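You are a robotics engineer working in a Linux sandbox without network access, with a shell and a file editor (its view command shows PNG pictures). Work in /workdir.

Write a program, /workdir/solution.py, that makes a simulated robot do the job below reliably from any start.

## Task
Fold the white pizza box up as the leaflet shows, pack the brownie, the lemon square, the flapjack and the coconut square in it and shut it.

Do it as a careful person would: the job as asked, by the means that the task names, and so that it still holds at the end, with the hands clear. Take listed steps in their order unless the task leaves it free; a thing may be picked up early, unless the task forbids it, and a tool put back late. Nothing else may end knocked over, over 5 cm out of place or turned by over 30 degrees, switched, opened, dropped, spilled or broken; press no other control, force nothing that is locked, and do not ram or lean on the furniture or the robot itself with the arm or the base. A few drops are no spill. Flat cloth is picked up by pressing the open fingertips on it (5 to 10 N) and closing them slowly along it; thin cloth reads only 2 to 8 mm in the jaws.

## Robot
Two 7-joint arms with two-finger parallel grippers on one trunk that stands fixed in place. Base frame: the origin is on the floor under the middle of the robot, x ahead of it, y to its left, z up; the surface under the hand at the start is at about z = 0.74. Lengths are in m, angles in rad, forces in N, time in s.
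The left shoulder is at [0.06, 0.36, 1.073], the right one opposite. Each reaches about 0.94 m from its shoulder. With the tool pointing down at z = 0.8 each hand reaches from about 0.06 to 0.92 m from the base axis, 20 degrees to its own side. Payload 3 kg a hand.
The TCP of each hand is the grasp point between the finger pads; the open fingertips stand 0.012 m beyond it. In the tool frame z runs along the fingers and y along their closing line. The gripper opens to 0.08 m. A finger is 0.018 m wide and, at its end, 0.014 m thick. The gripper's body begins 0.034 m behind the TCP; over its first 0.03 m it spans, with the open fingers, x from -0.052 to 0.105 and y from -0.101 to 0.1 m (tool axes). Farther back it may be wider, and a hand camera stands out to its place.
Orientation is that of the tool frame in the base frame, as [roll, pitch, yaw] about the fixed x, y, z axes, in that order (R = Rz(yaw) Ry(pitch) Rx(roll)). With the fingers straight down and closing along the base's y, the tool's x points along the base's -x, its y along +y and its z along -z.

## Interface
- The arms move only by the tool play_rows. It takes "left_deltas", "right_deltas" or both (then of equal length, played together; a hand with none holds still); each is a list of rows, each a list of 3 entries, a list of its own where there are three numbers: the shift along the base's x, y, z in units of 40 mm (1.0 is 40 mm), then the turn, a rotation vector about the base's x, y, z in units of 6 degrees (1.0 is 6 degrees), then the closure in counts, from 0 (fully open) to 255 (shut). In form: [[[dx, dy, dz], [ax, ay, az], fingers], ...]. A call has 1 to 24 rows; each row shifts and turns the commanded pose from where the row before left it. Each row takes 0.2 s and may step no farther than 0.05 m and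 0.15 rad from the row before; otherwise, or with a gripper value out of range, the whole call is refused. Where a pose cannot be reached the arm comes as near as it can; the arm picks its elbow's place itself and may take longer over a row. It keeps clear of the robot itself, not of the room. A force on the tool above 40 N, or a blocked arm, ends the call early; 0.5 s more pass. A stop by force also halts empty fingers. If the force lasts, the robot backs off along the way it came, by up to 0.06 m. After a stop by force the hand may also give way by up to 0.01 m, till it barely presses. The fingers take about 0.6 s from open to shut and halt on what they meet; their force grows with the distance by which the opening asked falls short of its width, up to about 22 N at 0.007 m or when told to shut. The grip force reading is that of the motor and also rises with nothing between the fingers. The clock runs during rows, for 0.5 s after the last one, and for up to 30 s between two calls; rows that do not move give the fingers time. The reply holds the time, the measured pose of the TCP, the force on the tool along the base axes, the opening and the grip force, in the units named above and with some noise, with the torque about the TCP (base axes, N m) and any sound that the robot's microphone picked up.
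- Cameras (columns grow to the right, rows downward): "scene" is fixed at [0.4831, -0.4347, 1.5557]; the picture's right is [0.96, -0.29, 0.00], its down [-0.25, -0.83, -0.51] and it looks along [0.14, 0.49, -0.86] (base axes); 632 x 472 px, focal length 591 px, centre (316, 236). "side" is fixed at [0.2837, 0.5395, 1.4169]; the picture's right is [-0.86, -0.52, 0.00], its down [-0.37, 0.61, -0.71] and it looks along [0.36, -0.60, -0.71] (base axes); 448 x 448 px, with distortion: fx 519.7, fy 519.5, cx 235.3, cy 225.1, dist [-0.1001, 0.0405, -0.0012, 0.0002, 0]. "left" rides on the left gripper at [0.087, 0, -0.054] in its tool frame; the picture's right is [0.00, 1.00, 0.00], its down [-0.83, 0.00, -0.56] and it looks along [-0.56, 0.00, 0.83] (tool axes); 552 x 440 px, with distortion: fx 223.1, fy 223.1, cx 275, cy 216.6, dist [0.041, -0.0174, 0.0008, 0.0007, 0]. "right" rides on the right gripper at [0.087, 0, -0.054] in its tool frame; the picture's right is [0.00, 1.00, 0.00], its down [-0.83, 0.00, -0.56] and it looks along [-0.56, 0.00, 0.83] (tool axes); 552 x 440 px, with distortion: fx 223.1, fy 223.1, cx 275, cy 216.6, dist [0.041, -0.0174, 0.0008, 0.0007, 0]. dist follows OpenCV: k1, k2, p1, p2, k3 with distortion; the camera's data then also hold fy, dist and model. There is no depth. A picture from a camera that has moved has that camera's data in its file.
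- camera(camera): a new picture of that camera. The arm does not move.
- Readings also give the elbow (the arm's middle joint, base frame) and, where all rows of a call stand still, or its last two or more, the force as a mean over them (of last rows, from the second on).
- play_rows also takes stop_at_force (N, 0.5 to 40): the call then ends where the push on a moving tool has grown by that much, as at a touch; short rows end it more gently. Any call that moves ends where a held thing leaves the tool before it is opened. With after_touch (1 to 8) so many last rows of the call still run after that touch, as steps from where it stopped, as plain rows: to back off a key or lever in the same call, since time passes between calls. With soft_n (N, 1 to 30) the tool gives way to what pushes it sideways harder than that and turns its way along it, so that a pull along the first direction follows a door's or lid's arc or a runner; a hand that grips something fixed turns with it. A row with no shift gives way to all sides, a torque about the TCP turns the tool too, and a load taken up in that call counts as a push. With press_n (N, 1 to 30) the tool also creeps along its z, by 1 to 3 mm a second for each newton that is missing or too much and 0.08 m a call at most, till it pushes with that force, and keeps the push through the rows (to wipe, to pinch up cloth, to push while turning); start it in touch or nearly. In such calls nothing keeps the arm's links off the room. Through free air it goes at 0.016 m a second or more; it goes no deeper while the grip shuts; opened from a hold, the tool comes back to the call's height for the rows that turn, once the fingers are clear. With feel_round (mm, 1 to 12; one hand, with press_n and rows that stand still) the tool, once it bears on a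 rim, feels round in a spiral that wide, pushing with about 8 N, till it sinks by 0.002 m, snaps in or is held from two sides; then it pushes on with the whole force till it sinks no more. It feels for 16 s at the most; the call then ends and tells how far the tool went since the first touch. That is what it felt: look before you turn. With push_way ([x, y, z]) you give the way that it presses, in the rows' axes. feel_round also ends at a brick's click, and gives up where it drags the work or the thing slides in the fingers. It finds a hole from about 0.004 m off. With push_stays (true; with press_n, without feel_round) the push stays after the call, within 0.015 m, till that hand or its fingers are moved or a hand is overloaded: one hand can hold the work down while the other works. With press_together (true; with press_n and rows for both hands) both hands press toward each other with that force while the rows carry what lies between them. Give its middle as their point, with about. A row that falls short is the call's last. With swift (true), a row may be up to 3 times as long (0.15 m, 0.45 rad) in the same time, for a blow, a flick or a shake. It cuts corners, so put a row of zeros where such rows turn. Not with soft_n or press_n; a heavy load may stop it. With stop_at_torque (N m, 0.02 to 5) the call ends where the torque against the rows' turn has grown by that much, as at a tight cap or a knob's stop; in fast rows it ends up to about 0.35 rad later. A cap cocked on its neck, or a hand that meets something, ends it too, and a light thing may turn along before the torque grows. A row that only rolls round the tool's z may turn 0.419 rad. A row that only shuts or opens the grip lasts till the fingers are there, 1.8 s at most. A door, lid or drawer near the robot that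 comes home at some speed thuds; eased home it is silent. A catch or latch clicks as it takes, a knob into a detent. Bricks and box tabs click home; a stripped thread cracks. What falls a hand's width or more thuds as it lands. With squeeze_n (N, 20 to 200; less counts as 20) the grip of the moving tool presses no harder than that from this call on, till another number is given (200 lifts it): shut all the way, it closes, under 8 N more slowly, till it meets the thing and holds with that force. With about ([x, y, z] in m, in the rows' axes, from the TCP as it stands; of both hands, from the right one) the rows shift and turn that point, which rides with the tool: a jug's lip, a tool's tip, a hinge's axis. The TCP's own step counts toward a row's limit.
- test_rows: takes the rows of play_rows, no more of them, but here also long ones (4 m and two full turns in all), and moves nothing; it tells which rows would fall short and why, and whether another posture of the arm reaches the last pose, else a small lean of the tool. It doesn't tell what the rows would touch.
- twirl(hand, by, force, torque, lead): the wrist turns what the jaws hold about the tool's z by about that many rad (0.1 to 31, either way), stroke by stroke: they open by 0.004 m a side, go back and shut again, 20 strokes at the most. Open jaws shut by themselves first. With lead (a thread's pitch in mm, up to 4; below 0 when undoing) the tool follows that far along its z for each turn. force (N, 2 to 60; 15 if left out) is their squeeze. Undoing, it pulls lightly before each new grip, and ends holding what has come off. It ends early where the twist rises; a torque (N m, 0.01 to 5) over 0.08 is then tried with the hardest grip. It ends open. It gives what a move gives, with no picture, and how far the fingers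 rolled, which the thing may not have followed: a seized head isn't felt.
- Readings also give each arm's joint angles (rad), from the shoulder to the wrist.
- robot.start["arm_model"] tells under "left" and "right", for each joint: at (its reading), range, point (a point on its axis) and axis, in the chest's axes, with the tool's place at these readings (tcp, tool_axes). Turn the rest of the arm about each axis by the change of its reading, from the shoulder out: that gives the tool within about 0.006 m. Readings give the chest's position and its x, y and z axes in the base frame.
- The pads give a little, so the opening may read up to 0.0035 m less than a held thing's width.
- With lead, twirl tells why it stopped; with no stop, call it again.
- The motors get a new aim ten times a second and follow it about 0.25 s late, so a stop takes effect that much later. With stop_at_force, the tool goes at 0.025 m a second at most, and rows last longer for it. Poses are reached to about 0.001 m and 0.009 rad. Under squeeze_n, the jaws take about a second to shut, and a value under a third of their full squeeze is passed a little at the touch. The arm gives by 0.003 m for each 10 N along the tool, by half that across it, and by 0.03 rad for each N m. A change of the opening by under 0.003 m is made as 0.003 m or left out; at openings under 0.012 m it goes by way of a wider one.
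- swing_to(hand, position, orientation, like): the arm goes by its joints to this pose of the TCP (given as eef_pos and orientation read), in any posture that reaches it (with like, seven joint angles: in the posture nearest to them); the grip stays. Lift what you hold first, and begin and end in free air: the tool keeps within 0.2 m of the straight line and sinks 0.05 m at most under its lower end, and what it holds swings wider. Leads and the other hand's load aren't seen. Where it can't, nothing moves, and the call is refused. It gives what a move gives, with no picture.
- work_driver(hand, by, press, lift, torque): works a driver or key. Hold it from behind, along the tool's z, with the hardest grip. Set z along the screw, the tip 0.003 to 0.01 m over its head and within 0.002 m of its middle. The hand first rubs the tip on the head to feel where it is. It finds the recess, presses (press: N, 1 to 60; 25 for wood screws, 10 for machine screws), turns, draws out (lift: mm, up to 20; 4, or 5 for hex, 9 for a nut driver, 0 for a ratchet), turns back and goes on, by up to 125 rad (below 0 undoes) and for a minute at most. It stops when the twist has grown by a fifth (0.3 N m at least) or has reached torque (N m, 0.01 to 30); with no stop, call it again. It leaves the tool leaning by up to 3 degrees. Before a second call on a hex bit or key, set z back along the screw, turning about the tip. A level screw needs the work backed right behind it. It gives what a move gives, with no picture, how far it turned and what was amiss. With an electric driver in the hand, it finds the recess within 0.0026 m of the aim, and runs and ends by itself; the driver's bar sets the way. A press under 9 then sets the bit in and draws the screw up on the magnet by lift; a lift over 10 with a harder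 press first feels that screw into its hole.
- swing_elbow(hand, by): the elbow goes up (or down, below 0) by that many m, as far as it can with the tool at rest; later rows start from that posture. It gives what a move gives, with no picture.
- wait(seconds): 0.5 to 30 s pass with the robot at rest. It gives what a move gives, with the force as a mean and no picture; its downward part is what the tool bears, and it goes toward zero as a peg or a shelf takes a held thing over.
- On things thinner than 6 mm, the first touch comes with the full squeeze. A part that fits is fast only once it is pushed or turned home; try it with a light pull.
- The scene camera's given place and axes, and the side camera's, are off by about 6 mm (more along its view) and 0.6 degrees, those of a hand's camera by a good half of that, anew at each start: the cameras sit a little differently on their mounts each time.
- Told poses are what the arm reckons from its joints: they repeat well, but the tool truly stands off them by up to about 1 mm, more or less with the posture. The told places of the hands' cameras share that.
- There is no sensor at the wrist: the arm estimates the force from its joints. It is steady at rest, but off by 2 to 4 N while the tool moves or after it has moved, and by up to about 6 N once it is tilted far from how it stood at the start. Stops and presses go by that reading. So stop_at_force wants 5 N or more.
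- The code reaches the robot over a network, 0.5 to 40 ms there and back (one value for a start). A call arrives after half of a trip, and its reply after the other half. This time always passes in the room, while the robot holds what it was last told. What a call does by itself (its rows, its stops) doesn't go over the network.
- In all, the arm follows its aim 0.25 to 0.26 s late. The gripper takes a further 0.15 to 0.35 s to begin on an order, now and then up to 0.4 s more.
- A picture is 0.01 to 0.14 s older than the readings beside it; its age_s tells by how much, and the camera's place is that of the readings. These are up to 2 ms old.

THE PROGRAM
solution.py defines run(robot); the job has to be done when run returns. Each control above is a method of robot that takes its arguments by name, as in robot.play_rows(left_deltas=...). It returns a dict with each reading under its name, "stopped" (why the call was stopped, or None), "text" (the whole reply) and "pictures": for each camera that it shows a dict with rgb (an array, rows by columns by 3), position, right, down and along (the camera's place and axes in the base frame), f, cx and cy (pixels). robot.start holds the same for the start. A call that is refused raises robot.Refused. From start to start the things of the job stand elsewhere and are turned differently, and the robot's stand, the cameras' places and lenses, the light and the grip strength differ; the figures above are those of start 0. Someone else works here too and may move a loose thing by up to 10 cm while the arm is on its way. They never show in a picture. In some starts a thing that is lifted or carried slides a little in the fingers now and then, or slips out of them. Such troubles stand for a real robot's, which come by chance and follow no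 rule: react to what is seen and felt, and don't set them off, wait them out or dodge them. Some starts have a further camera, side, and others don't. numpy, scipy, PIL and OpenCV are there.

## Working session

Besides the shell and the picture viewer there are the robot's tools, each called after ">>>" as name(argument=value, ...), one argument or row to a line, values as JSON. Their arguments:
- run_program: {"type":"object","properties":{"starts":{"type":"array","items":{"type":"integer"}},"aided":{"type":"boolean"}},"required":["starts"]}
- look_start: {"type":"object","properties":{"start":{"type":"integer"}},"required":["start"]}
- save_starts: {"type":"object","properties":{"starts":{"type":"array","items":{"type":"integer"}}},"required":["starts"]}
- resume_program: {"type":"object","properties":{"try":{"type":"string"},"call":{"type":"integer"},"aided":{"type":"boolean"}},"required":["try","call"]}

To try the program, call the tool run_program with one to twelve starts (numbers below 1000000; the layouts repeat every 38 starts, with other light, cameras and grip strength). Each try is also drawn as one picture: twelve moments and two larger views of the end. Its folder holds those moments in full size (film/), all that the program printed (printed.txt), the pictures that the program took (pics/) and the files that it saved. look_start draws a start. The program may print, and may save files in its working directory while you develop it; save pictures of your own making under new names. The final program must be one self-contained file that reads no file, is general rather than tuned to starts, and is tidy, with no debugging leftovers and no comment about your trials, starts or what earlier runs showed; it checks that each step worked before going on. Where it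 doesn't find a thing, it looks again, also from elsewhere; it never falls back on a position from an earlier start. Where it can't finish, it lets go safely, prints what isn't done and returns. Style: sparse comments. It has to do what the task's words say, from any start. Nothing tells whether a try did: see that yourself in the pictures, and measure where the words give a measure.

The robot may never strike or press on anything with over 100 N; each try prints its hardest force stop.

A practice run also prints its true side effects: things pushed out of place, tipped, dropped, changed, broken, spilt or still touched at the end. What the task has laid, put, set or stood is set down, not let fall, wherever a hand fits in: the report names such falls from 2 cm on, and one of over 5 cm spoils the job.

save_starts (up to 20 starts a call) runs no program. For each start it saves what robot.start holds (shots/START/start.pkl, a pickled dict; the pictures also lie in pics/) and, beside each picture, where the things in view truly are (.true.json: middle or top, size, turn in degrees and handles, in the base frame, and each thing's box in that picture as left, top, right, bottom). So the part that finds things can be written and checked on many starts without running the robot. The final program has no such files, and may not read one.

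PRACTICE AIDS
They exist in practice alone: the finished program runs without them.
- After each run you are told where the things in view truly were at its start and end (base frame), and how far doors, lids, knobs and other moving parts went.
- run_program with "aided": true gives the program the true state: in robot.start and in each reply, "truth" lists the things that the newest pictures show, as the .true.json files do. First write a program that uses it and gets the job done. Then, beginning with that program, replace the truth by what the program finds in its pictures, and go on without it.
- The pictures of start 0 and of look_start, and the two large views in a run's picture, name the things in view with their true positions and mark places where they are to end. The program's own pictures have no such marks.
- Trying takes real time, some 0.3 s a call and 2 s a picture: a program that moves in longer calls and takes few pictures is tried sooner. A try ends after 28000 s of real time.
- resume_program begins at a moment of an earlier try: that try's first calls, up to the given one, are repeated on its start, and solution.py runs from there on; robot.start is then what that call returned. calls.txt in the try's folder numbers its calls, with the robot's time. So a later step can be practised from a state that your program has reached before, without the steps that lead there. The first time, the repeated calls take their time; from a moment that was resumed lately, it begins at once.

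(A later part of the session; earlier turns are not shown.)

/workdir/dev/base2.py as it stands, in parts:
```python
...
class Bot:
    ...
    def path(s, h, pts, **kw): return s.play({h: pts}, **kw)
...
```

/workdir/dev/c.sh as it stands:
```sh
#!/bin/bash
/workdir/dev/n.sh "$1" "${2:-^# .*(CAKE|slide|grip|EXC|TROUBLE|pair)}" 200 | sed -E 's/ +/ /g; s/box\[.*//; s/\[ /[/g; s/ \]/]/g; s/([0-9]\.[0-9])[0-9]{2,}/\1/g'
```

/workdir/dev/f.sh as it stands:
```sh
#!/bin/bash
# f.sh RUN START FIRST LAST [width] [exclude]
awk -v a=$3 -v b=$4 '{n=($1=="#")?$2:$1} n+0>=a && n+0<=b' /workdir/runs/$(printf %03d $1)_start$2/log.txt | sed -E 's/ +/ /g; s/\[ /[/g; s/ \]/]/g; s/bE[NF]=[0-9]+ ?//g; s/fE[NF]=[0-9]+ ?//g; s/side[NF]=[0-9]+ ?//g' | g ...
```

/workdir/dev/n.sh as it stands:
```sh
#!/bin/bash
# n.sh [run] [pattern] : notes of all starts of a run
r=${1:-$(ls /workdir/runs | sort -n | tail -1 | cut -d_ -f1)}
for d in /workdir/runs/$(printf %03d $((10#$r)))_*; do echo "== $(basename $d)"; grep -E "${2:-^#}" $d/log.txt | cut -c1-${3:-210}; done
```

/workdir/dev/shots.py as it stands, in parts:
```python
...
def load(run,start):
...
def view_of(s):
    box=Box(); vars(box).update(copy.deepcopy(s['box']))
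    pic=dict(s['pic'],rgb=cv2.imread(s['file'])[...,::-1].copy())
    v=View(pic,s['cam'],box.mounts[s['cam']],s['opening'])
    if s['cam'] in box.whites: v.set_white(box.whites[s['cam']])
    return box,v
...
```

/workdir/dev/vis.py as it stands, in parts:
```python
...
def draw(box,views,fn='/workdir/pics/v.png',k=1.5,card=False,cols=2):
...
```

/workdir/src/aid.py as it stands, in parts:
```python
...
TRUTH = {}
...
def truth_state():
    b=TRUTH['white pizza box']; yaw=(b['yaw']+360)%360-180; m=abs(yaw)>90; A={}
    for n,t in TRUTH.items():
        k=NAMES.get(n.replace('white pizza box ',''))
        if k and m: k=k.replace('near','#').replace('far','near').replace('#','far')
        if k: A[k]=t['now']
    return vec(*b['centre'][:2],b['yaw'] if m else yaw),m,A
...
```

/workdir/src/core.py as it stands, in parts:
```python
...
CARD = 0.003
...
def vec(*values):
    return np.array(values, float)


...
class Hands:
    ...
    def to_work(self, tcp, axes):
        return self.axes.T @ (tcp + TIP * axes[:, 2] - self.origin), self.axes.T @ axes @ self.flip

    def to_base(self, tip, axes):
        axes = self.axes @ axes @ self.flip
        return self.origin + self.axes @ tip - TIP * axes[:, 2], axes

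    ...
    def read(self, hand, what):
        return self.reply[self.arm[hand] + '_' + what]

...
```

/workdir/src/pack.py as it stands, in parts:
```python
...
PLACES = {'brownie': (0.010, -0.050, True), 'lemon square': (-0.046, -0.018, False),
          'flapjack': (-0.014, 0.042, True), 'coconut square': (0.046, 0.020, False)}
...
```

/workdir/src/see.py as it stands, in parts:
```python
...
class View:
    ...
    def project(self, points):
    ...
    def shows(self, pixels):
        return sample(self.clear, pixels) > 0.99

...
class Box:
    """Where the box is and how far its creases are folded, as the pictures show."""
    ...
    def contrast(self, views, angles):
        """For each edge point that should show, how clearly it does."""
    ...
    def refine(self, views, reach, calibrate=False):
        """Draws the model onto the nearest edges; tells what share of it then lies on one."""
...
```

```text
truly, at the start (base frame, m): white pizza box middle [0.627, -0.068, 0.741], turned 157.0 degrees; brownie middle [0.844, 0.077, 0.759], turned -92.0 degrees; white pizza box inside top [0.626, -0.07, 0.743], turned 157.0 degrees; lemon square middle [0.844, -0.005, 0.759], turned -88.0 degrees; flapjack middle [0.844, -0.087, 0.759], turned -93.0 degrees; coconut square middle [0.845, -0.169, 0.759], turned -89.0 degrees; blue lolly stick middle [0.613, 0.277, 0.797], turned -90.0 degrees; purple lolly stick middle [0.688, 0.277, 0.797], turned -90.0 degrees; orange lolly stick middle [0.613, 0.353, 0.797], turned -90.0 degrees; yellow lolly stick middle [0.688, 0.353, 0.797], turned -90.0 degrees; green lolly stick middle [0.763, 0.277, 0.797], turned -90.0 degrees; stick holder middle [0.688, 0.315, 0.769], turned -90.0 degrees; red lolly stick middle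 [0.763, 0.353, 0.797], turned -90.0 degrees; white pizza box inner wall middle [0.692, 0.084, 0.741], turned to 0.0 degrees (shut 90.0, open 0.0); white pizza box right front ear middle [0.574, 0.077, 0.741], turned to -0.0 degrees (shut 90.0, open 0.0); white pizza box left lid wing middle [0.629, -0.308, 0.741], turned to 0.0 degrees (shut 90.0, open 0.0)
truly, at the end (base frame, m): white pizza box middle [0.579, -0.042, 0.741], turned -176.0 degrees; brownie middle [0.593, -0.09, 0.754], turned -176.0 degrees; white pizza box inside top [0.579, -0.043, 0.743], turned -176.0 degrees; lemon square middle [0.535, -0.064, 0.754], turned -86.0 degrees; flapjack middle [0.563, -0.004, 0.754], turned 4.0 degrees; coconut square middle [0.624, -0.019, 0.754], turned -86.0 degrees; white pizza box wall top middle [0.573, 0.042, 0.79], turned to 82.9 degrees (shut 90.0, open 0.0); white pizza box right front ear middle [0.521, 0.038, 0.766], turned to 89.6 degrees (shut 90.0, open 0.0); white pizza box lid flap middle [0.574, 0.034, 0.771], turned to 87.5 degrees (shut 90.0, open 0.0); white pizza box inner wall middle [0.574, 0.038, 0.767], turned to 96.2 degrees (shut 90.0, open 0.0); white pizza box front wall middle [0.573, 0.045, 0.766], turned to 89.4 degrees (shut 90.0, open 0.0); white pizza box lid middle [0.579, -0.048, 0.79], turned to 92.1 degrees (shut 90.0, open 0.0); white pizza box right back ear middle [0.529, -0.128, 0.766], turned to 89.9 degrees (shut 90.0, open 0.0); white pizza box back wall middle [0.585, -0.129, 0.766], turned to 87.6 degrees (shut 90.0, open 0.0); white pizza box right lid wing middle [0.502, -0.05, 0.771], turned to 89.3 degrees (shut 90.0, open 0.0); white pizza box right side middle [0.497, -0.047, 0.766], turned to 89.1 degrees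 (shut 90.0, open 0.0)
truly, parts that move: white pizza box inner wall turns from 90 (shut) to 0 (open) degrees: 0 at the start, 0 to 108.8 on the way, 96.2 at the end; white pizza box right front ear turns from 90 (shut) to 0 (open) degrees: -0 at the start, -0 to 163.1 on the way, 89.6 at the end; white pizza box left lid wing turns from 90 (shut) to 0 (open) degrees: 0 at the start, -0.3 to 171.3 on the way, 94.1 at the end; white pizza box lid turns from 90 (shut) to 0 (open) degrees: -0 at the start, -17.3 to 92.1 on the way, 92.1 at the end; white pizza box left back ear turns from 90 (shut) to 0 (open) degrees: 0 at the start, 0 to 164.6 on the way, 89.9 at the end; white pizza box front wall turns from 90 (shut) to 0 (open) degrees: -0 at the start, -0.1 to 90.3 on the way, 89.4 at the end; white pizza box wall top turns from 90 (shut) to 0 (open) degrees: -0 at the start, -0 to 83.3 on the way, 82.9 at the end; white pizza box right lid wing turns from 90 (shut) to 0 (open) degrees: 0 at the start, -0.1 to 172 on the way, 89.3 at the end

start 58: the program ran to its end; ended at 657 s after 439 calls; force stops 2, the hardest at 40 N; side effects: none; picture: runs/082_start58/film.png
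truly, at the start (base frame, m): white pizza box middle [0.645, -0.042, 0.741], turned 164.0 degrees; brownie middle [0.845, 0.179, 0.759], turned -90.0 degrees; white pizza box inside top [0.644, -0.044, 0.743], turned 164.0 degrees; lemon square middle [0.847, 0.097, 0.759], turned -87.0 degrees; flapjack middle [0.848, 0.015, 0.759], turned -92.0 degrees; coconut square middle [0.85, -0.067, 0.759], turned -88.0 degrees; blue lolly stick middle [0.613, 0.377, 0.797], turned -90.0 degrees; white pizza box lid middle [0.584, -0.25, 0.741], turned to 0.0 degrees (shut 90.0, open 0.0); orange lolly stick middle [0.613, 0.453, 0.797], turned -90.0 degrees; white pizza box back wall middle [0.613, -0.149, 0.741], turned to 0.0 degrees (shut 90.0, open 0.0); white pizza box right lid wing middle [0.491, -0.226, 0.741], turned to 0.0 degrees (shut 90.0, open 0.0); purple lolly stick middle [0.688, 0.377, 0.797], turned -90.0 degrees; white pizza box right back ear middle [0.512, -0.119, 0.741], turned to 0.0 degrees (shut 90.0, open 0.0); white pizza box right front ear middle [0.575, 0.095, 0.741], turned to -0.0 degrees (shut 90.0, open 0.0); white pizza box left lid wing middle [0.675, -0.28, 0.741], turned to 0.0 degrees (shut 90.0, open 0.0); white pizza box lid flap middle [0.555, -0.347, 0.741], turned to 0.0 degrees (shut 90.0, open 0.0)
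truly, at the end (base frame, m): white pizza box middle [0.586, 0.028, 0.741], turned 179.0 degrees; brownie middle [0.596, -0.024, 0.754], turned 179.0 degrees; white pizza box inside top [0.586, 0.026, 0.743], turned 179.0 degrees; lemon square middle [0.542, 0.013, 0.754], turned -91.0 degrees; flapjack middle [0.574, 0.069, 0.754], turned 179.0 degrees; coconut square middle [0.632, 0.048, 0.754], turned -91.0 degrees; white pizza box wall top middle [0.587, 0.111, 0.79], turned to 77.3 degrees (shut 90.0, open 0.0); white pizza box right front ear middle [0.534, 0.112, 0.766], turned to 89.6 degrees (shut 90.0, open 0.0); white pizza box lid flap middle [0.587, 0.104, 0.77], turned to 88.4 degrees (shut 90.0, open 0.0); white pizza box inner wall middle [0.587, 0.108, 0.767], turned to 101.7 degrees (shut 90.0, open 0.0); white pizza box front wall middle [0.587, 0.115, 0.766], turned to 89.6 degrees (shut 90.0, open 0.0); white pizza box lid middle [0.586, 0.022, 0.79], turned to 91.5 degrees (shut 90.0, open 0.0); white pizza box right back ear middle [0.53, -0.054, 0.766], turned to 91.9 degrees (shut 90.0, open 0.0); white pizza box back wall middle [0.585, -0.059, 0.766], turned to 88.4 degrees (shut 90.0, open 0.0); white pizza box right lid wing middle [0.509, 0.026, 0.771], turned to 89.1 degrees (shut 90.0, open 0.0); white pizza box right side middle [0.504, 0.029, 0.766], turned to 89.1 degrees (shut 90.0, open 0.0)
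truly, parts that move: white pizza box lid turns from 90 (shut) to 0 (open) degrees: 0 at the start, -22.2 to 91.5 on the way, 91.5 at the end; white pizza box back wall turns from 90 (shut) to 0 (open) degrees: 0 at the start, -12 to 90.7 on the way, 88.4 at the end; white pizza box right lid wing turns from 90 (shut) to 0 (open) degrees: 0 at the start, -0.1 to 172 on the way, 89.1 at the end; white pizza box right back ear turns from 90 (shut) to 0 (open) degrees: 0 at the start, 0 to 167.2 on the way, 91.9 at the end; white pizza box right front ear turns from 90 (shut) to 0 (open) degrees: -0 at the start, -0 to 162.3 on the way, 89.6 at the end; white pizza box left lid wing turns from 90 (shut) to 0 (open) degrees: 0 at the start, -0.4 to 169.1 on the way, 93.4 at the end; white pizza box lid flap turns from 90 (shut) to 0 (open) degrees: 0 at the start, -0.1 to 112.7 on the way, 88.4 at the end; white pizza box front wall turns from 90 (shut) to 0 (open) degrees: -0 at the start, -0.1 to 90.6 on the way, 89.6 at the end

start 101: the program ran to its end; ended at 669 s after 405 calls; force stops 0; side effects: none; picture: runs/082_start101/film.png
truly, at the start (base frame, m): white pizza box middle [0.617, -0.068, 0.742], turned -167.0 degrees; brownie middle [0.788, 0.06, 0.759], turned -83.0 degrees; white pizza box inside top [0.617, -0.069, 0.743], turned -167.0 degrees; lemon square middle [0.8, -0.021, 0.759], turned -79.0 degrees; flapjack middle [0.812, -0.102, 0.759], turned -85.0 degrees; coconut square middle [0.825, -0.183, 0.759], turned -81.0 degrees; blue lolly stick middle [0.613, 0.227, 0.797], turned -90.0 degrees; orange lolly stick middle [0.613, 0.303, 0.797], turned -90.0 degrees; purple lolly stick middle [0.688, 0.227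, 0.797], turned -90.0 degrees; yellow lolly stick middle [0.688, 0.303, 0.797], turned -90.0 degrees; stick holder middle [0.688, 0.265, 0.769], turned -90.0 degrees; green lolly stick middle [0.763, 0.227, 0.797], turned -90.0 degrees; red lolly stick middle [0.763, 0.303, 0.797], turned -90.0 degrees; white pizza box inner wall middle [0.581, 0.093, 0.742], turned to 0.0 degrees (shut 90.0, open 0.0); white pizza box right lid wing middle [0.571, -0.303, 0.741], turned to 0.0 degrees (shut 90.0, open 0.0); white pizza box wall top middle [0.586, 0.067, 0.742], turned to 0.0 degrees (shut 90.0, open 0.0)
truly, at the end (base frame, m): white pizza box middle [0.559, -0.082, 0.741], turned -180.0 degrees; white pizza box inside top [0.559, -0.084, 0.743], turned -180.0 degrees; lemon square middle [0.514, -0.098, 0.754], turned -89.0 degrees; flapjack middle [0.544, -0.04, 0.754], turned 1.0 degrees; coconut square middle [0.604, -0.06, 0.754], turned -89.0 degrees; white pizza box wall top middle [0.558, 0.002, 0.79], turned to 85.8 degrees (shut 90.0, open 0.0); white pizza box right front ear middle [0.505, 0.001, 0.766], turned to 89.6 degrees (shut 90.0, open 0.0); white pizza box lid flap middle [0.558, -0.007, 0.773], turned to 87.9 degrees (shut 90.0, open 0.0); white pizza box front wall middle [0.558, 0.005, 0.766], turned to 89.4 degrees (shut 90.0, open 0.0); white pizza box inner wall middle [0.558, -0.002, 0.766], turned to 93.3 degrees (shut 90.0, open 0.0); white pizza box lid middle [0.559, -0.089, 0.791], turned to 91.6 degrees (shut 90.0, open 0.0); white pizza box right back ear middle [0.504, -0.166, 0.766], turned to 89.7 degrees (shut 90.0, open 0.0); white pizza box back wall middle [0.559, -0.17, 0.766], turned to 87.5 degrees (shut 90.0, open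 0.0); white pizza box right lid wing middle [0.481, -0.086, 0.772], turned to 89.6 degrees (shut 90.0, open 0.0); white pizza box right side middle [0.477, -0.083, 0.766], turned to 89.0 degrees (shut 90.0, open 0.0); white pizza box left front ear middle [0.611, 0.002, 0.766], turned to 89.6 degrees (shut 90.0, open 0.0)
truly, parts that move: white pizza box inner wall turns from 90 (shut) to 0 (open) degrees: 0 at the start, 0 to 108.7 on the way, 93.3 at the end; white pizza box right lid wing turns from 90 (shut) to 0 (open) degrees: 0 at the start, -0.1 to 171.1 on the way, 89.6 at the end; white pizza box wall top turns from 90 (shut) to 0 (open) degrees: 0 at the start, 0 to 97.4 on the way, 85.8 at the end; white pizza box lid turns from 90 (shut) to 0 (open) degrees: 0.1 at the start, -20.8 to 91.6 on the way, 91.6 at the end; white pizza box right back ear turns from 90 (shut) to 0 (open) degrees: -0 at the start, -0 to 165.4 on the way, 89.7 at the end; white pizza box front wall turns from 90 (shut) to 0 (open) degrees: 0 at the start, -0.1 to 90.5 on the way, 89.4 at the end; white pizza box right front ear turns from 90 (shut) to 0 (open) degrees: 0 at the start, 0 to 161.8 on the way, 89.6 at the end; white pizza box back wall turns from 90 (shut) to 0 (open) degrees: -0.1 at the start, -15.2 to 90.8 on the way, 87.5 at the end
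```

```bash
cd /workdir; dev/c.sh 082 '^# .*(EXC|LOST|TROUBLE|blocked|clicks)' | cut -c1-200; echo; grep -n "half raised" runs/082_start44/log.txt | cut -c1-60; grep -nE "^# .*(pressed|bent|LOOK)" runs/082_start46/log.txt | sed -E 's/ +/ /g; s/bE[NF]=[0-9]+ ?//g; s/fE[NF]=[0-9]+ ?//g; s/side[NF]=[0-9]+ ?//g' | cut -c1-190 | sed -n 8,40p
```

```text
== 082_start101
# 98 blocked 
# 110 clicks 2 
== 082_start43
# 112 clicks 2 
== 082_start44
# 108 clicks 2 
# 304 TROUBLE stopped in row 9 (right hand): the held thing left the tool; the commanded pose is now the measured one 
# 439 TROUBLE pat_lid the lid does not go down 
# 446 TROUBLE pat_lid the lid does not go down 
# 452 TROUBLE pat_lid the lid does not go down 
# 458 TROUBLE pat_lid the lid does not go down 
# EXC [('1865', 'run'), ('1786', 'fold'), ('1761', 'shut'), ('1565', 'tries')] <run_path>.Trouble: the lid does not stay shut
== 082_start46
# 139 clicks 2 
# 143 LOST 0.5 
# 379 TROUBLE stopped in row 1 (right hand): the held thing left the tool; the commanded pose is now the measured one 
# 524 TROUBLE shut_lid stopped in row 2 (right hand): the force on the tool passed its limit at 43 N (the readings are from after the stop); the commanded pose is now the measured one 
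# 537 TROUBLE shut_lid stopped in row 13 (right hand): the force on the tool passed its limit at 47 N (the readings are from after the stop); the commanded pose is now the measured one 
# 550 TROUBLE shut_lid stopped in row 13 (right hand): the force on the tool passed its limit at 53 N (the readings are from after the stop); the commanded pose is now the measured one 
# 562 TROUBLE shut_lid stopped in row 13 (right hand): the force on the tool passed its limit at 55 N (the readings are from after the stop); the commanded pose is now the measured one 
# 574 TROUBLE shut_lid stopped in row 13 (right hand): the force on the tool passed its limit at 52 N (the readings are from after the stop); the commanded pose is now the measured one 
# EXC [('1865', 'run'), ('1786', 'fold'), ('1761', 'shut'), ('1565', 'tries')] <run_path>.Trouble: the lid does not stay shut
== 082_start51
# 178 clicks 2 
== 082_start53
# 128 clicks 2 
== 082_start54
# 175 clicks 2 
== 082_start56
# 126 clicks 2 
== 082_start57
# 127 clicks 2 
== 082_start58
# 115 clicks 2 
== 082_start76
# 113 clicks 2 
== 082_start83
# 118 clicks 2 

345:# 411 half raised box[1 2 1] -176 t0 flap=58 fEF=90 side
61:# 94 pressed box[-1 -2 2] -180 t0 
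65:# 99 LOOK ['far front ear'] 171s share 0.69 err [ 1.1 1.1 -0.3] {} [31, 25]
115:# 150 LOOK [] 252s share 0.63 err [ 1.1 1.3 -0.7] {} [30, 23]
123:# 159 bent box[-19 -1 52] -180 t38 wingN=37 lid=1 back=-2 inner=99 top=80 front=90 
130:# 167 LOOK ['near wing'] 281s share 0.77 err [ 0.8 0.9 -0.1] {} [27, 20]
137:# 174 bent box[ -2 -63 171] -180 t17 flap=47 lid=-17 back=-13 wingN=17 inner=99 top=80 
144:# 182 LOOK ['flap'] 309s share 0.75 err [ 1. 1.5 -0.1] {'flap': '120/0'} [27, 19]
154:# 196 LOOK [] 335s share 0.72 err [ 0.9 0.3 -0. ] {'flap': '120/21'} [17, 18]
162:# 206 LOOK [] 353s share 0.81 err [ 1.4 1.5 -0.3] {'flap': '120/21'} [16, 25]
170:# 216 LOOK [] 372s share 0.80 err [ 1.9 0.9 -0.3] {'flap': '120/21'} [15, 28]
178:# 226 bent box[17 -1 52] -180 t38 wingF=38 lid=-1 flap=21 inner=99 top=80 front=90 
185:# 234 LOOK ['far wing'] 405s share 0.81 err [ 1.3 0.9 -0.6] {'flap': '120/21', 'far wing': '20/0'} [18, 27]
192:# 241 pressed box[-1 -1 2] 180 t0 flap=21 wingN=172 wingF=17 
197:# 247 LOOK ['near wing'] 432s share 0.82 err [ 1.9 1.6 -0.8] {'flap': '120/21', 'far wing': '18/0'} [19, 26]
204:# 254 pressed box[-2 -2 1] 179 t0 flap=21 wingF=171 wingN=95 
209:# 260 LOOK ['far wing'] 460s share 0.79 err [ 2.1 1.9 -0.1] {'flap': '120/21'} [19, 23]
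218:# 273 LOOK [] 485s share 0.81 err [ 1.2 2. -1.1] {'flap': '120/21'} [21, 18]
227:# 285 LOOK [] 507s share 0.85 err [ 1.4 1. -0.7] {'flap': '120/21'} [13, 21]
236:# 297 LOOK [] 530s share 0.81 err [ 2. 1.6 -0.5] {'flap': '120/21'} [18, 22]
244:# 308 LOOK [] 551s share 0.82 err [ 1.7 1.5 -0.6] {'flap': '120/21'} [14, 22]
290:# 383 LOOK [] 609s share 0.87 err [ 1.5 1.5 -0.4] {'flap': '120/21'} [14, 25]
365:# 492 LOOK [] 704s share 0.80 err [ 1.5 1.6 -0.4] {'flap': '120/21'} [21, 27]
383:# 508 LOOK ['back', 'flap'] 737s share 0.86 err [ 1.4 2.3 -0.8] {'flap': '11/23', 'lid': '9/-0', 'back': '30/2'} [25, 13]
413:# 530 LOOK ['back', 'flap'] 776s share 0.68 err [ 0.7 1.2 -0.1] {'flap': '26/32', 'back': '49/2'} [23, 21]
426:# 542 LOOK ['back', 'flap'] 801s share 0.66 err [ 2.4 2.1 -0.4] {'flap': '58/31', 'far wing': '88/94', 'back': '45/2'} [20, 24]
440:# 555 LOOK ['back', 'flap'] 826s share 0.68 err [ 2.7 2.2 -1.3] {'flap': '62/31', 'lid': '24/40', 'far wing': '89/93', 'back': '60/2', 'near back ear': '83/89'} [17, 22]
453:# 567 LOOK ['back', 'flap'] 851s share 0.75 err [ 1.7 2.4 -1.3] {'back': '52/2', 'near back ear': '84/90'} [15, 25]
466:# 580 LOOK ['back', 'flap'] 877s share 0.64 err [ 2. 2.2 -1.3] {'flap': '54/31', 'back': '52/2', 'near back ear': '84/91'} [24, 24]
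```

```bash
cd /workdir; cat > /tmp/a.py <<'EOF'
exec(open('/workdir/dev/shots.py').read())
run,start,n=map(int,sys.argv[1:4]); name=sys.argv[4]
S,states=load(run,start)
sel=[s for s in S if s['n']<=n][-2:]
box,_=view_of(sel[0]); V=[view_of(s)[1] for s in sel]
box.refine(V,12)
for a in range(0,130,6):
    c=box.contrast(V,{**box.angles,name:a}); print(a,len(c),round((c-.4).sum(),1),end=' | ')
if len(sys.argv)>5: box.angles[name]=float(sys.argv[5])
draw(box,V,k=1.4)
import shutil; shutil.copy('/workdir/pics/v.png','/tmp/v1.png'); draw(box,V,k=1.4,card=True)
cv2.imwrite('/workdir/pics/v.png',np.vstack([cv2.imread('/tmp/v1.png'),cv2.imread('/workdir/pics/v.png')]))
EOF
python3 /tmp/a.py 82 46 182 flap 21
```

```text
0 257 14.0 | 6 257 14.0 | 12 257 12.6 | 18 257 13.5 | 24 257 13.8 | 30 257 14.7 | 36 257 14.0 | 42 257 13.9 | 48 257 14.2 | 54 257 14.2 | 60 257 15.0 | 66 256 14.8 | 72 256 15.2 | 78 256 16.3 | 84 256 14.7 | 90 256 15.6 | 96 256 14.2 | 102 249 19.2 | 108 230 24.2 | 114 230 24.2 | 120 227 25.6 | 126 244 19.3 | 
```

View /workdir/pics/v.png

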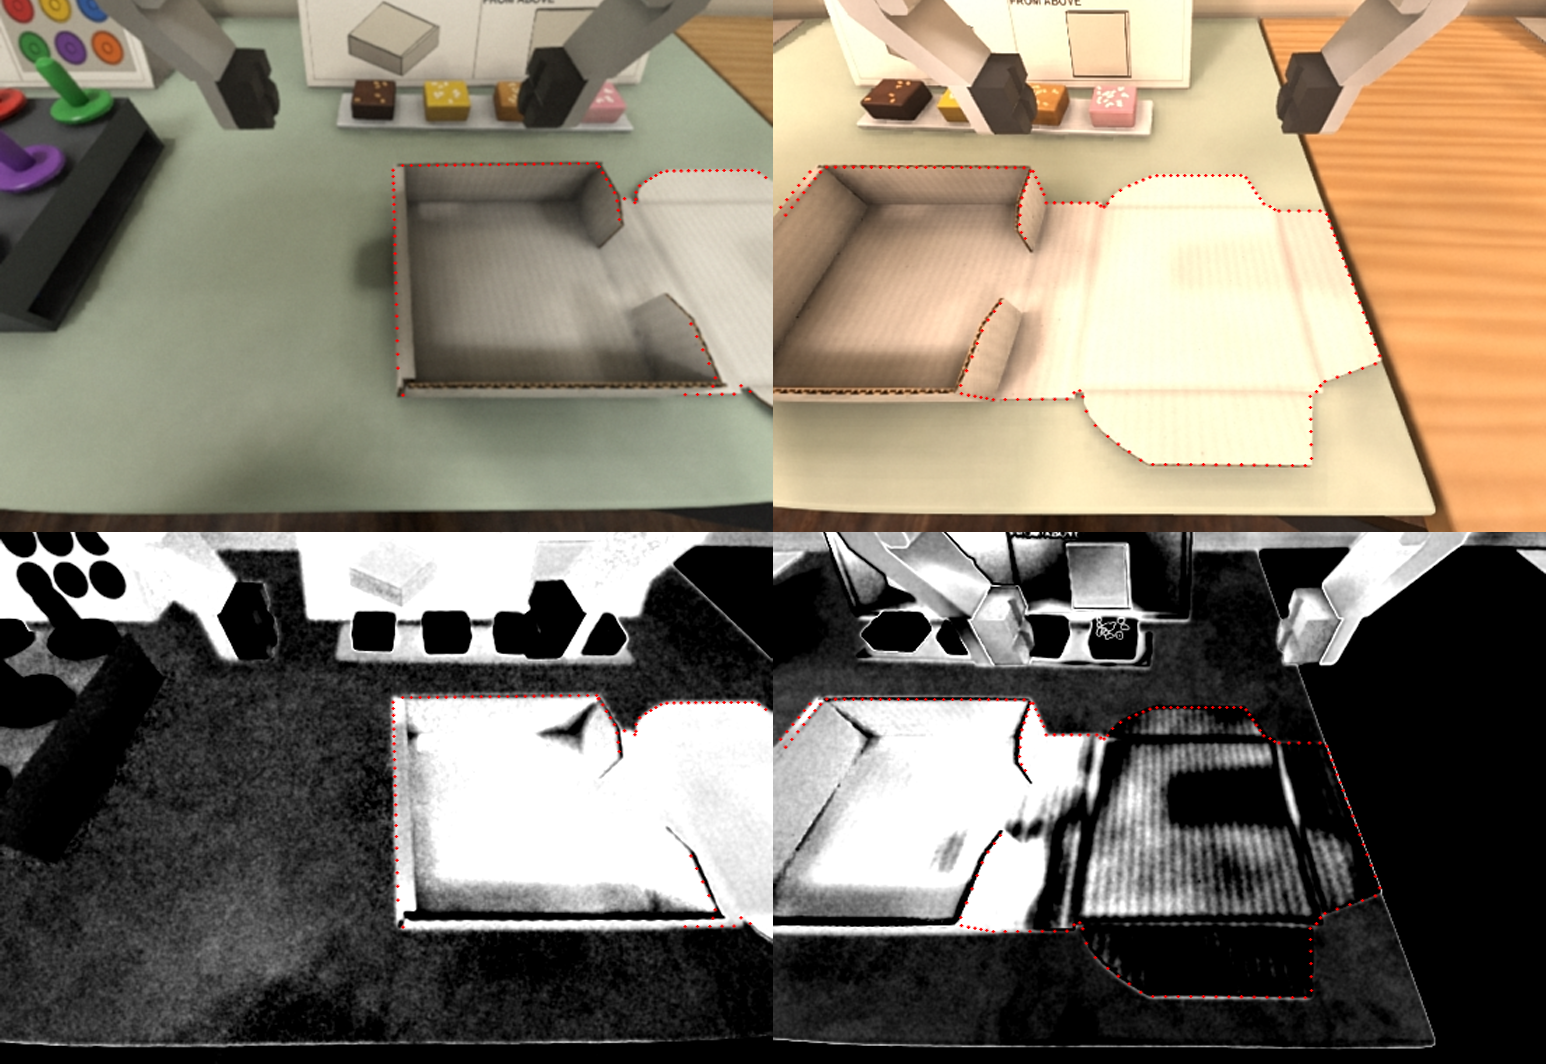

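```bash
cd /workdir; cat > /tmp/ex.py <<'EOF'
exec(open('/workdir/dev/shots.py').read())
for d in sorted(glob.glob('/workdir/runs/07[19]_*')+glob.glob('/workdir/runs/08[2]_*')):
    run,start=int(d[-12:].split('/')[-1][:3]) if 0 else int(os.path.basename(d)[:3]),os.path.basename(d).split('start')[1]
    try: S,states=load(run,start)
    except Exception as e: continue
    sel=[s for s in S if 'fold_ear' in s['who']][:2]
    out=''
    for s in sel:
        box,v=view_of(s)
        spots=box.to_base(np.array([(x,y,CARD) for x in np.linspace(-.06,.06,9) for y in np.linspace(-.27,.15,40)]))
        px=v.project(spots); px=np.round(px[v.shows(px)]).astype(int); c=v.picture['rgb'][px[:,1],px[:,0]]
        t=box.to_base(np.array([(x,y,0) for x in (-.135,.135) for y in np.linspace(-.33,.2,40)]))
        px=v.project(t); px=np.round(px[v.shows(px)]).astype(int); g=v.picture['rgb'][px[:,1],px[:,0]]; g=g[g[:,1]*1.15>g[:,0]]
        out+=' %s card %s %3d%% table %s |'%(s['cam'][0],np.percentile(c,90,axis=0).astype(int),100*(c.max(1)>250).mean(),np.percentile(g,90,axis=0).astype(int))
    print(run,start,out)
EOF
python3 /tmp/ex.py
```

```text
71 2  l card [190 184 169]   0% table [149 156 134] | r card [213 203 189]   0% table [171 179 160] |
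71 21  l card [171 168 163]   0% table [128 137 122] | r card [218 222 222]   0% table [150 169 157] |
71 28  r card [205 199 187]   0% table [172 183 165] | l card [175 169 152]   0% table [149 154 134] |
71 4  l card [236 224 204]   0% table [198 205 179] | r card [185 168 149]   0% table [143 144 119] |
71 41  l card [214 196 179]   0% table [164 165 141] | r card [228 225 216]   0% table [171 185 167] |
71 47  l card [238 225 199]   0% table [202 206 172] | r card [220 209 190]   0% table [168 174 148] |
79 39  l card [255 254 236]  26% table [197 206 179] | r card [244 244 230]   0% table [205 222 195] |
79 40  l card [210 202 184]   0% table [160 168 142] | r card [193 191 180]   0% table [154 168 151] |
79 41  l card [214 196 179]   0% table [162 162 139] | r card [244 240 230]   0% table [183 196 177] |
79 42  l card [191 186 171]   0% table [154 163 141] | r card [200 201 187]   0% table [150 166 143] |
79 47  l card [238 226 205]   0% table [193 198 168] | r card [218 209 189]   0% table [166 172 146] |
79 48  l card [223 217 201]   0% table [172 184 158] | r card [198 196 187]   0% table [163 181 163] |
79 49  r card [255 253 239]  29% table [219 234 208] | l card [229 229 217]   0% table [165 178 153] |
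79 50  l card [208 205 200]   0% table [154 163 152] | r card [225 225 226]   0% table [191 209 200] |
79 52  l card [196 192 180]   0% table [150 164 144] | r card [156 161 155]   0% table [124 142 129] |
79 55  l card [219 208 192]   0% table [151 158 136] | r card [234 225 207]   0% table [186 196 171] |
79 63  l card [211 200 183]   0% table [159 165 143] | r card [206 199 191]   0% table [169 181 164] |
79 66  r card [212 199 182]   0% table [173 178 156] | l card [143 139 128]   0% table [111 118 101] |
82 101  l card [188 182 165]   0% table [143 151 127] | r card [206 202 181]   0% table [147 157 131] |
82 43  l card [208 197 179]   0% table [155 161 136] | r card [168 163 147]   0% table [135 144 123] |
82 44  l card [206 210 214]   0% table [155 171 171] | r card [200 202 193]   0% table [169 187 171] |
82 46  l card [206 198 182]   0% table [157 163 141] | r card [255 253 218]  43% table [240 220 178] |
82 51  l card [206 210 209]   0% table [153 170 159] | r card [209 207 203]   0% table [178 192 180] |
82 53  l card [226 230 225]   0% table [169 189 174] | r card [211 211 204]   0% table [156 172 154] |
82 54  l card [211 189 169]   0% table [164 159 134] | r card [215 204 191]   0% table [173 175 158] |
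82 56  l card [200 209 204]   0% table [148 167 154] | r card [185 192 187]   0% table [131 149 134] |
82 57  l card [186 179 165]   0% table [145 145 125] | r card [146 147 142]   0% table [110 117 104] |
82 58  l card [231 217 187]   1% table [173 174 138] | r card [210 199 173]   0% table [183 180 152] |
82 76  l card [196 195 186]   0% table [147 160 144] | r card [236 225 206]   0% table [178 185 157] |
82 83  l card [218 225 217]   0% table [157 177 160] | r card [252 253 242]  15% table [214 238 213] |
```

```bash
cd /workdir; dev/f.sh 82 44 412 447 230; echo; n=$(grep "half raised" runs/082_start101/log.txt | awk '{print $2}'); dev/f.sh 82 101 $((n+12)) 999 230
```

```text
# 415 LOOK ['back', 'flap'] 643s share 0.90 err [1.1 -0.5 -1.] {'inner': '100/90', 'top': '80/89', 'back': '36/3'} [15, 23]
416 648s shut_lid/attempt F[-0. 90.7 57.5] e[-0. 0.1 0.1] F[-0.5 -2.5 -1.1] o59.6 (b z270.1 F[1 0 0]) box[-1 1 1] -176 t0 top=89 front=89 inner=90 flap=58 wingN=90 
417 649s shut_lid/attempt F[-0.2 90.1 49.4] e[-0.2 -0.5 2.] F[-0.3 -2.8 2.9] o59.5 (b z270.1 F[1 0 1]) box[-1 1 1] -176 t0 top=89 front=89 inner=90 flap=58 wingN=90 
418 650s shut_lid/attempt F[0.7 88.8 49.4] e[0.7 0.3 4.] F[-0.9 -1.5 8.] o59.4 (b z270.1 F[1 0 1]) box[0 0 1] -177 t0 top=89 front=90 inner=90 flap=58 wingN=90 
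419 651s press/shut_lid F[0.7 89.1 49.1] e[2.3 -0.7 3.8] F[0.8 -2.1 18.8] o59.5 (b z270.2 F[1 0 1]) box[0 0 1] -177 t0 top=89 front=89 inner=90 flap=58 wingN=90 
420 655s stand_lid/shut_lid B[-0.7 -305.4 116.5] e[-0.3 0. 0.1] F[0.4 -0.3 2.6] o59.6 (f z48.2 F[1 -1 19]) box[0 0 1] -177 t0 top=89 front=90 inner=90 flap=58 wingN=90 
421 658s stand_lid/shut_lid B[0.6 -92.9 186.7] e[0.6 -0.4 -0.5] F[-1.3 0.3 1.8] o59.6 (f z47.5 F[2 -1 21]) box[0 0 1] -177 t0 top=89 front=90 inner=90 flap=58 lid=8 wingF=95 wingN=90 
# 421 upright box[0 0 1] -177 t0 top=89 front=90 inner=90 flap=58 lid=8 wingF=95 wingN=90 
422 662s stand_lid/shut_lid B[-0.4 -109.4 31.6] e[-0.4 -0.3 -0.6] F[0.2 0.4 2.2] o59.6 (f z47.2 F[3 -2 20]) box[0 0 1] -177 t0 top=89 back=86 front=90 inner=90 lid=8 wingF=95 
# 422 back wall box[0 0 1] -177 t0 top=89 back=86 front=90 inner=90 lid=8 wingF=95 
423 664s shut_lid/attempt B[1. -97.2 25.8] e[1. -1.7 1.8] F[-0.2 -5.5 7.] o59.6 (f z47.1 F[1 -1 18]) box[0 0 1] -177 t0 back=91 top=89 front=90 inner=90 flap=58 lid=52 
# 423 half shut box[0 0 1] -177 t0 back=91 top=89 front=90 inner=90 flap=58 lid=52 
424 668s shut_lid/attempt F[0. 159.2 87.4] e[-0. -0. 0.] F[2.1 -1.4 -1.7] o59.6 (b z24.0 F[0 0 2]) box[-1 3 1] -177 t0 back=91 top=89 lid=52 front=89 flap=58 inner=90 
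# 424 free box[-1 3 1] -177 t0 back=91 top=89 lid=52 front=89 flap=58 inner=90 
425 669s shut_lid/attempt B[-0.4 -95.3 9.7] e[-0.4 0.2 0.2] F[1.4 -0.5 5.3] o59.6 (f z87.5 F[2 -1 -2]) box[-1 3 1] -177 t0 back=91 flap=58 top=89 front=89 lid=68 inner=90 
# 425 lower box[-1 3 1] -177 t0 back=91 flap=58 top=89 front=89 lid=68 inner=90 
426 670s shut_lid/attempt F[-0. 133.9 67.3] e[-0. -0. 0.3] F[1.7 -0.1 -0.1] o59.6 (b z9.4 F[-1 -1 4]) box[-1 4 1] -177 t0 back=91 flap=58 top=89 front=89 inner=90 lid=67 
427 672s shut_lid/attempt F[0.6 96. 60.5] e[0.6 0.1 -0.2] F[3.1 0.2 -0.6] o59.6 (b z9.8 F[0 -2 5]) box[0 4 1] -177 t0 back=90 top=89 flap=81 front=89 inner=90 lid=66 
# 427 touched box[0 4 1] -177 t0 back=90 top=89 flap=81 front=89 inner=90 lid=66 
428 673s shut_lid/attempt F[0.8 82.5 54.7] e[0.8 0.1 -1.] F[-0.8 0.4 -0.7] o59.6 (b z9.9 F[0 -1 6]) box[0 4 1] -177 t0 back=90 top=89 flap=102 inner=90 front=89 lid=66 
# 428 pushed box[0 4 1] -177 t0 back=90 top=89 flap=102 inner=90 front=89 lid=66 
429 674s shut_lid/attempt B[0.8 -102.8 16.1] e[0.8 0.4 4.1] F[-0.7 -2.8 11.2] o59.6 F[0.4 82.7 54.6] e[0.4 0.3 -1.1] F[0.6 2. -2.8] o59.6 box[0 5 1] -177 t0 top=89 back=91 flap=107 inner=90 front=89 lid=70 
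# 429 tuck 11 box[0 5 1] -177 t0 top=89 back=91 flap=107 inner=90 front=89 lid=70 
430 676s shut_lid/attempt B[1. -107.3 17.7] e[1. -0.2 3.7] F[-1.9 -4.6 10.] o59.6 F[0.4 83.3 54.9] e[0.4 0.8 -0.8] F[0.8 4.4 -2.2] o59.6 box[0 5 1] -177 t0 flap=108 top=89 back=89 inner=90 front=89 lid=79 
# 430 tuck 17 box[0 5 1] -177 t0 flap=108 top=89 back=89 inner=90 front=89 lid=79 
431 677s shut_lid/attempt B[1.4 -109.2 20.8] e[1.4 1. 4.9] F[-1.7 -4.2 12.2] o59.6 F[-0.2 86.5 55.7] e[-0.2 0.6 -0.] F[0.4 3.4 -1.] o59.6 box[0 5 1] -177 t0 flap=105 top=89 back=90 inner=90 front=89 lid=81 
# 431 tuck 22 box[0 5 1] -177 t0 flap=105 top=89 back=90 inner=90 front=89 lid=81 
432 678s shut_lid/attempt B[1.4 -108.8 20.6] e[1.4 1.4 4.7] F[-0.7 -3.4 10.8] o59.6 F[-0. 103.7 55.6] e[-0. -0.2 -0.1] F[-0.1 -1.8 -0.9] o59.6 box[0 5 1] -177 t0 back=90 top=89 flap=96 front=89 inner=90 lid=81 
# 432 tuck 22 box[0 5 1] -177 t0 back=90 top=89 flap=96 front=89 inner=90 lid=81 
433 679s shut_lid/attempt F[-0.4 128.5 88.4] e[-0.4 -0.4 -0.3] F[0.3 -1.5 -1.3] o59.6 (b z20.5 F[-1 -4 11]) box[0 5 1] -177 t0 back=90 top=89 flap=96 front=89 inner=90 lid=81 
434 682s shut_lid/attempt B[0.4 -169.7 99.4] e[0.4 0.3 -0.6] F[2.6 1.4 -0.4] o59.6 (f z88.0 F[0 -1 -2]) box[0 5 1] -177 t0 flap=91 top=89 front=89 inner=90 back=86 lid=83 
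# 434 back off box[0 5 1] -177 t0 flap=91 top=89 front=89 inner=90 back=86 lid=83 
# 437 LOOK ['back', 'flap'] 686s share 0.89 err [0.2 1.6 -0.9] {'inner': '100/90', 'flap': '76/91', 'top': '80/89'} [14, 19]
438 691s pat_lid/attempt F[0.4 55.3 144.9] e[0.2 0.1 -0.] F[1.3 -0.1 -0.6] o69.6 (b z269.6 F[0 -1 0]) box[0 -2 1] -177 t0 flap=91 top=89 lid=83 inner=90 front=89 wingF=95 wingN=90 
439 695s pat_lid/attempt F[0.2 55.5 74.1] e[0. 0.4 0.] F[-0.9 -1.2 1.1] o69.6 (b z269.6 F[0 -1 0]) TOUCH box[0 -2 1] -177 t0 flap=91 top=89 inner=90 front=89 lid=85 wingF=96 wingN=90 
# 439 TROUBLE pat_lid the lid does not go down box[0 -2 1] -177 t0 flap=91 top=89 inner=90 front=89 lid=85 wingF=96 wingN=90 
440 697s withdraw/attempt F[0.8 55.4 99.3] e[0.3 -0.1 -0.3] F[1.7 -2.3 0.2] o69.6 (b z269.5 F[0 -1 0]) box[0 -2 1] -177 t0 flap=91 top=89 lid=84 inner=90 front=89 wingF=96 wingN=90 
# 444 LOOK ['back', 'flap'] 701s share 0.89 err [-0.3 2.3 -0.3] {'inner': '100/90', 'flap': '73/91', 'top': '80/89'} [19, 19]
445 706s pat_lid/attempt F[0.2 54.8 144.] e[0.1 -0.1 -0.5] F[3.1 -0.7 -1.3] o69.6 (b z270.0 F[1 -1 -1]) box[0 -2 1] -177 t0 flap=91 top=89 lid=84 inner=90 front=89 wingF=96 wingN=90 
446 711s pat_lid/attempt F[-0.1 54.2 74.7] e[-0.2 -0.7 0.] F[1.9 -2.9 0.6] o69.4 (b z270.1 F[1 0 -1]) TOUCH box[0 -3 1] -177 t0 flap=91 top=89 inner=90 front=89 lid=85 wingF=96 wingN=90 
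# 446 TROUBLE pat_lid the lid does not go down box[0 -3 1] -177 t0 flap=91 top=89 inner=90 front=89 lid=85 wingF=96 wingN=90 
447 712s withdraw/attempt F[-0. 54.9 99.8] e[0. 0.3 -0.1] F[1.5 -0.8 -0.4] o69.6 (b z270.0 F[1 0 0]) box[0 -3 1] -177 t0 flap=91 top=89 lid=84 inner=90 front=89 wingF=96 wingN=90 

385 636s shut_lid/attempt F[0.1 158.9 90.1] e[0. -0. 0.] F[1.9 -0.8 -0.4] o59.5 (b z24.7 F[1 0 1]) box[-1 3 1] -180 t0 back=91 top=86 lid=51 front=89 flap=59 inner=93 
# 385 free box[-1 3 1] -180 t0 back=91 top=86 lid=51 front=89 flap=59 inner=93 
386 637s shut_lid/attempt B[0.4 -95.5 10.7] e[0.4 -0. 1.2] F[2.8 -0.7 3.] o60.0 (f z90.1 F[2 -1 -1]) box[-1 3 1] -180 t0 back=91 flap=59 top=86 front=89 lid=66 inner=93 
# 386 lower box[-1 3 1] -180 t0 back=91 flap=59 top=86 front=89 lid=66 inner=93 
387 638s shut_lid/attempt F[-0.9 134.1 65.8] e[-0. 0. -0.] F[0.2 0.9 0.8] o59.5 (b z10.2 F[1 0 1]) box[-1 3 1] -180 t0 back=91 top=86 flap=59 front=89 inner=93 lid=67 
388 640s shut_lid/attempt F[0.2 96.7 61.4] e[0.2 0.7 0.7] F[-0.3 2.1 1.1] o59.6 (b z10.9 F[1 -3 2]) box[-1 3 1] -180 t0 back=91 top=86 flap=77 front=89 inner=93 lid=65 
# 388 touched box[-1 3 1] -180 t0 back=91 top=86 flap=77 front=89 inner=93 lid=65 
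389 641s shut_lid/attempt F[0.1 83.2 56.3] e[0.1 0.8 0.6] F[2. 3.5 -0.2] o59.5 (b z10.8 F[0 -4 2]) box[-1 3 1] -180 t0 back=90 top=86 flap=99 inner=93 front=89 lid=65 
# 389 pushed box[-1 3 1] -180 t0 back=90 top=86 flap=99 inner=93 front=89 lid=65 
390 642s shut_lid/attempt B[1. -103.3 16.5] e[1. -0.1 4.5] F[-0.3 -2. 9.1] o60.0 F[0. 83. 55.4] e[0. 0.5 -0.3] F[0.4 3.1 -1.9] o59.5 box[0 4 1] -179 t0 top=86 back=90 flap=106 inner=93 front=89 lid=71 
# 390 tuck 11 box[0 4 1] -179 t0 top=86 back=90 flap=106 inner=93 front=89 lid=71 
391 643s shut_lid/attempt B[0.6 -108.5 17.3] e[0.6 -1.4 3.4] F[-0.3 -3.6 8.7] o60.0 F[0.4 83.8 55.4] e[0.4 1.4 -0.3] F[0. 4.7 -2.] o59.5 box[0 4 1] -179 t0 flap=107 top=86 back=89 inner=93 front=89 lid=81 
# 391 tuck 17 box[0 4 1] -179 t0 flap=107 top=86 back=89 inner=93 front=89 lid=81 
392 644s shut_lid/attempt B[0.7 -110.6 18.1] e[0.7 -0.4 2.3] F[0.9 -1.4 4.] o60.0 F[0.1 85.6 56.6] e[0.1 -0.3 0.9] F[1. 0.6 -0.1] o59.5 box[1 3 1] -179 t0 top=86 back=88 flap=89 inner=93 front=89 lid=90 
# 392 tuck 22 box[1 3 1] -179 t0 top=86 back=88 flap=89 inner=93 front=89 lid=90 
393 646s shut_lid/attempt B[0.7 -110.5 18.] e[0.7 -0.3 2.2] F[0.7 -1.6 4.2] o60.0 F[-0.1 103.9 56.8] e[-0.1 -0.1 1.1] F[0.8 -1.3 0.1] o59.5 box[1 3 1] -180 t0 back=88 top=86 flap=89 front=89 inner=93 lid=90 
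# 393 tuck 22 box[1 3 1] -180 t0 back=88 top=86 flap=89 front=89 inner=93 lid=90 
394 647s shut_lid/attempt F[-0.2 129.2 89.2] e[-0.2 0.3 0.5] F[0.3 -0.5 0.] o59.5 (b z18.0 F[0 -2 5]) box[1 3 1] -180 t0 back=88 top=86 flap=89 front=89 inner=93 lid=90 
395 649s shut_lid/attempt B[0.4 -170.4 100.4] e[0.4 -0.4 0.4] F[1.7 -0.1 -0.7] o60.0 (f z89.1 F[0 -1 0]) box[1 3 1] -180 t0 top=86 flap=89 front=89 inner=93 back=88 lid=91 
# 395 back off box[1 3 1] -180 t0 top=86 flap=89 front=89 inner=93 back=88 lid=91 
# 398 LOOK ['back', 'flap'] 653s share 0.91 err [-1. 1.1 0.4] {'inner': '100/93', 'top': '80/86', 'flap': '74/89'} [15, 18]
399 658s pat_lid/attempt F[-0.3 55.8 145.5] e[-0.1 0.4 0.3] F[-0. -0.5 1.3] o69.5 (b z270.3 F[1 -1 -1]) box[1 -1 1] -180 t0 top=86 lid=91 flap=89 inner=93 front=89 wingF=93 wingN=90 
400 663s pat_lid/attempt F[-0.4 55.4 53.9] e[-0.3 -0. 1.7] F[-0.9 -0.8 1.8] o69.5 (b z270.3 F[0 -1 -1]) box[1 -1 1] -180 t0 top=86 flap=88 inner=93 front=89 lid=92 wingN=90 wingF=93 
401 664s pat_lid/attempt F[-0.2 56.4 113.8] e[0. 0. 0.] F[0.3 0.1 1.2] o69.5 (b z270.3 F[1 -1 0]) box[1 -1 1] -180 t0 top=86 flap=88 lid=92 inner=93 front=89 wingF=93 wingN=90 
# 405 LOOK ['back', 'flap'] 669s share 0.91 err [-1.4 1.9 0.5] {'inner': '100/93', 'top': '80/86', 'flap': '74/88'} [15, 18]
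# 405 end box[1 -2 1] -180 t0 inner=93 wingN=90 top=86 lid=92 front=89 back=88 wingF=93 flap=88 
```

```bash
cd /workdir; cat > /tmp/cp.py <<'EOF'
exec(open('/workdir/dev/shots.py').read())
for d in sorted(glob.glob('/workdir/runs/%s_*'%sys.argv[1])):
    S,states=load(int(os.path.basename(d)[:3]),os.path.basename(d).split('start')[1])
    T=S[-1]['truth']; TRUTH=T; tp,m,A=truth_state(); b=Box(); b.place,b.mirrored=tp,m
    out=''
    for n,p in PLACES.items():
        w=b.to_work(vec(*T[n]['centre']))*1000; out+=' %s %3d %3d y%3d'%(n[0],w[0],w[1],(T[n]['yaw']-tp[2]+45)%90-45)
    print(os.path.basename(d),out,'wings',A['near wing'],A['far wing'],'lid',round(A['lid']+A['back'],1))
EOF
python3 /tmp/cp.py '0[78][92]' | grep -v 072; dev/f.sh 82 44 285 312 200
```

```text
289 496s hover/move_cake B[264. -3. 43.7] e[-0. 0.1 0.3] F[-0.3 -1.3 -0.5] o63.0 (f z288.8 F[3 -1 -2]) box[0 0 1] -176 t0 top=89 inner=90 front=89 wingF=95 back=3 
# 290 CAKE lemon at [261.3 -3.7 19.] tilt 0 err [-1.5 0.7 0.1] 0 misfit 0.9
294 497s hover/move_cake B[260.9 -3.7 44.2] e[0. -0. 0.] F[0. 0. -1.1] o63.0 (f z288.7 F[3 -2 -1]) box[0 0 1] -176 t0 top=89 inner=90 front=89 wingF=95 back=3 
# 294 grip lemon square back hand 2 10 [-46. -18. 0.] box[0 0 1] -176 t0 top=89 inner=90 front=89 wingF=95 back=3 
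295 498s take_cake/move_cake B[260.7 -1.9 16.3] e[-0. 0. -0.] F[-1.1 -0.4 0.6] o63.0 (f z288.7 F[2 -1 -2]) box[0 0 1] -176 t0 inner=90 top=89 front=89 back=3 wingF=95 
296 500s take_cake/move_cake B[261.3 -3.2 15.1] e[0.4 -0.4 -0.1] F[-0.9 -2.2 4.3] o46.8 (f z288.8 F[2 -1 -2]) box[0 0 1] -176 t0 inner=90 top=89 front=89 back=3 wingF=95 
299 503s take_cake/move_cake B[261.2 -3.1 27.] e[0.3 -0.3 -0.2] F[-1.3 0.5 0.3] o46.8 (f z288.7 F[2 0 -2]) box[0 0 1] -176 t0 inner=90 top=89 front=89 back=3 wingF=95 
# 301 slide [2. -1.] box[0 0 1] -176 t0 wingN=95 inner=90 flap=58 lid=-3 front=89 top=89 wingF=95 back=3 
# 301 CAKE lemon at [261.3 -3.7 30.] tilt 0 hand [261.1 -3.3 26.7]
302 506s carry_cake/move_cake B[157.4 -8.5 76.8] e[0. 0. 0.] F[-0.6 -1.7 1.4] o46.1 (f z288.7 F[2 -1 0]) stopped in row 9 (right hand): the held thing left the tool; the commanded pose is now the meas
303 507s let_cake_go/move_cake B[156.9 -8.6 76.6] e[-0.5 -0.2 -0.2] F[-0.7 -0.5 0.8] o55.0 (f z288.6 F[3 -2 0]) box[0 0 1] -176 t0 top=89 inner=90 front=89 back=3 wingF=95 
304 508s let_cake_go/move_cake B[156.9 -8.6 76.5] e[-0.3 -0.1 -0.1] F[-0.9 -0.7 0.9] o55.0 (f z288.6 F[3 -2 0]) box[0 0 1] -176 t0 top=89 inner=90 front=89 back=3 wingF=95 
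# 304 TROUBLE stopped in row 9 (right hand): the held thing left the tool; the commanded pose is now the measured one box[0 0 1] -176 t0 top=89 inner=90 front=89 back=3 wingF=95 
305 509s withdraw/pack B[157. -8.7 100.1] e[0. -0.1 0.] F[1.6 0.8 -0.9] o55.0 (f z288.6 F[3 -2 0]) box[0 0 1] -176 t0 top=89 inner=90 front=89 back=3 wingF=95 
# 310 LOOK [] 516s share 0.87 err [0. -0.1 -0.1] {'inner': '100/90', 'top': '80/89'} [25, 20]Traceback (most recent call last):
  File "/tmp/cp.py", line 3, in <module>
    S,states=load(int(os.path.basename(d)[:3]),os.path.basename(d).split('start')[1])
             ~~~~^^^^^^^^^^^^^^^^^^^^^^^^^^^^^^^^^^^^^^^^^^^^^^^^^^^^^^^^^^^^^^^^^^^^
  File "<string>", line 5, in load
FileNotFoundError: [Errno 2] No such file or directory: '/workdir/runs/072_start47/shots.pkl'
```

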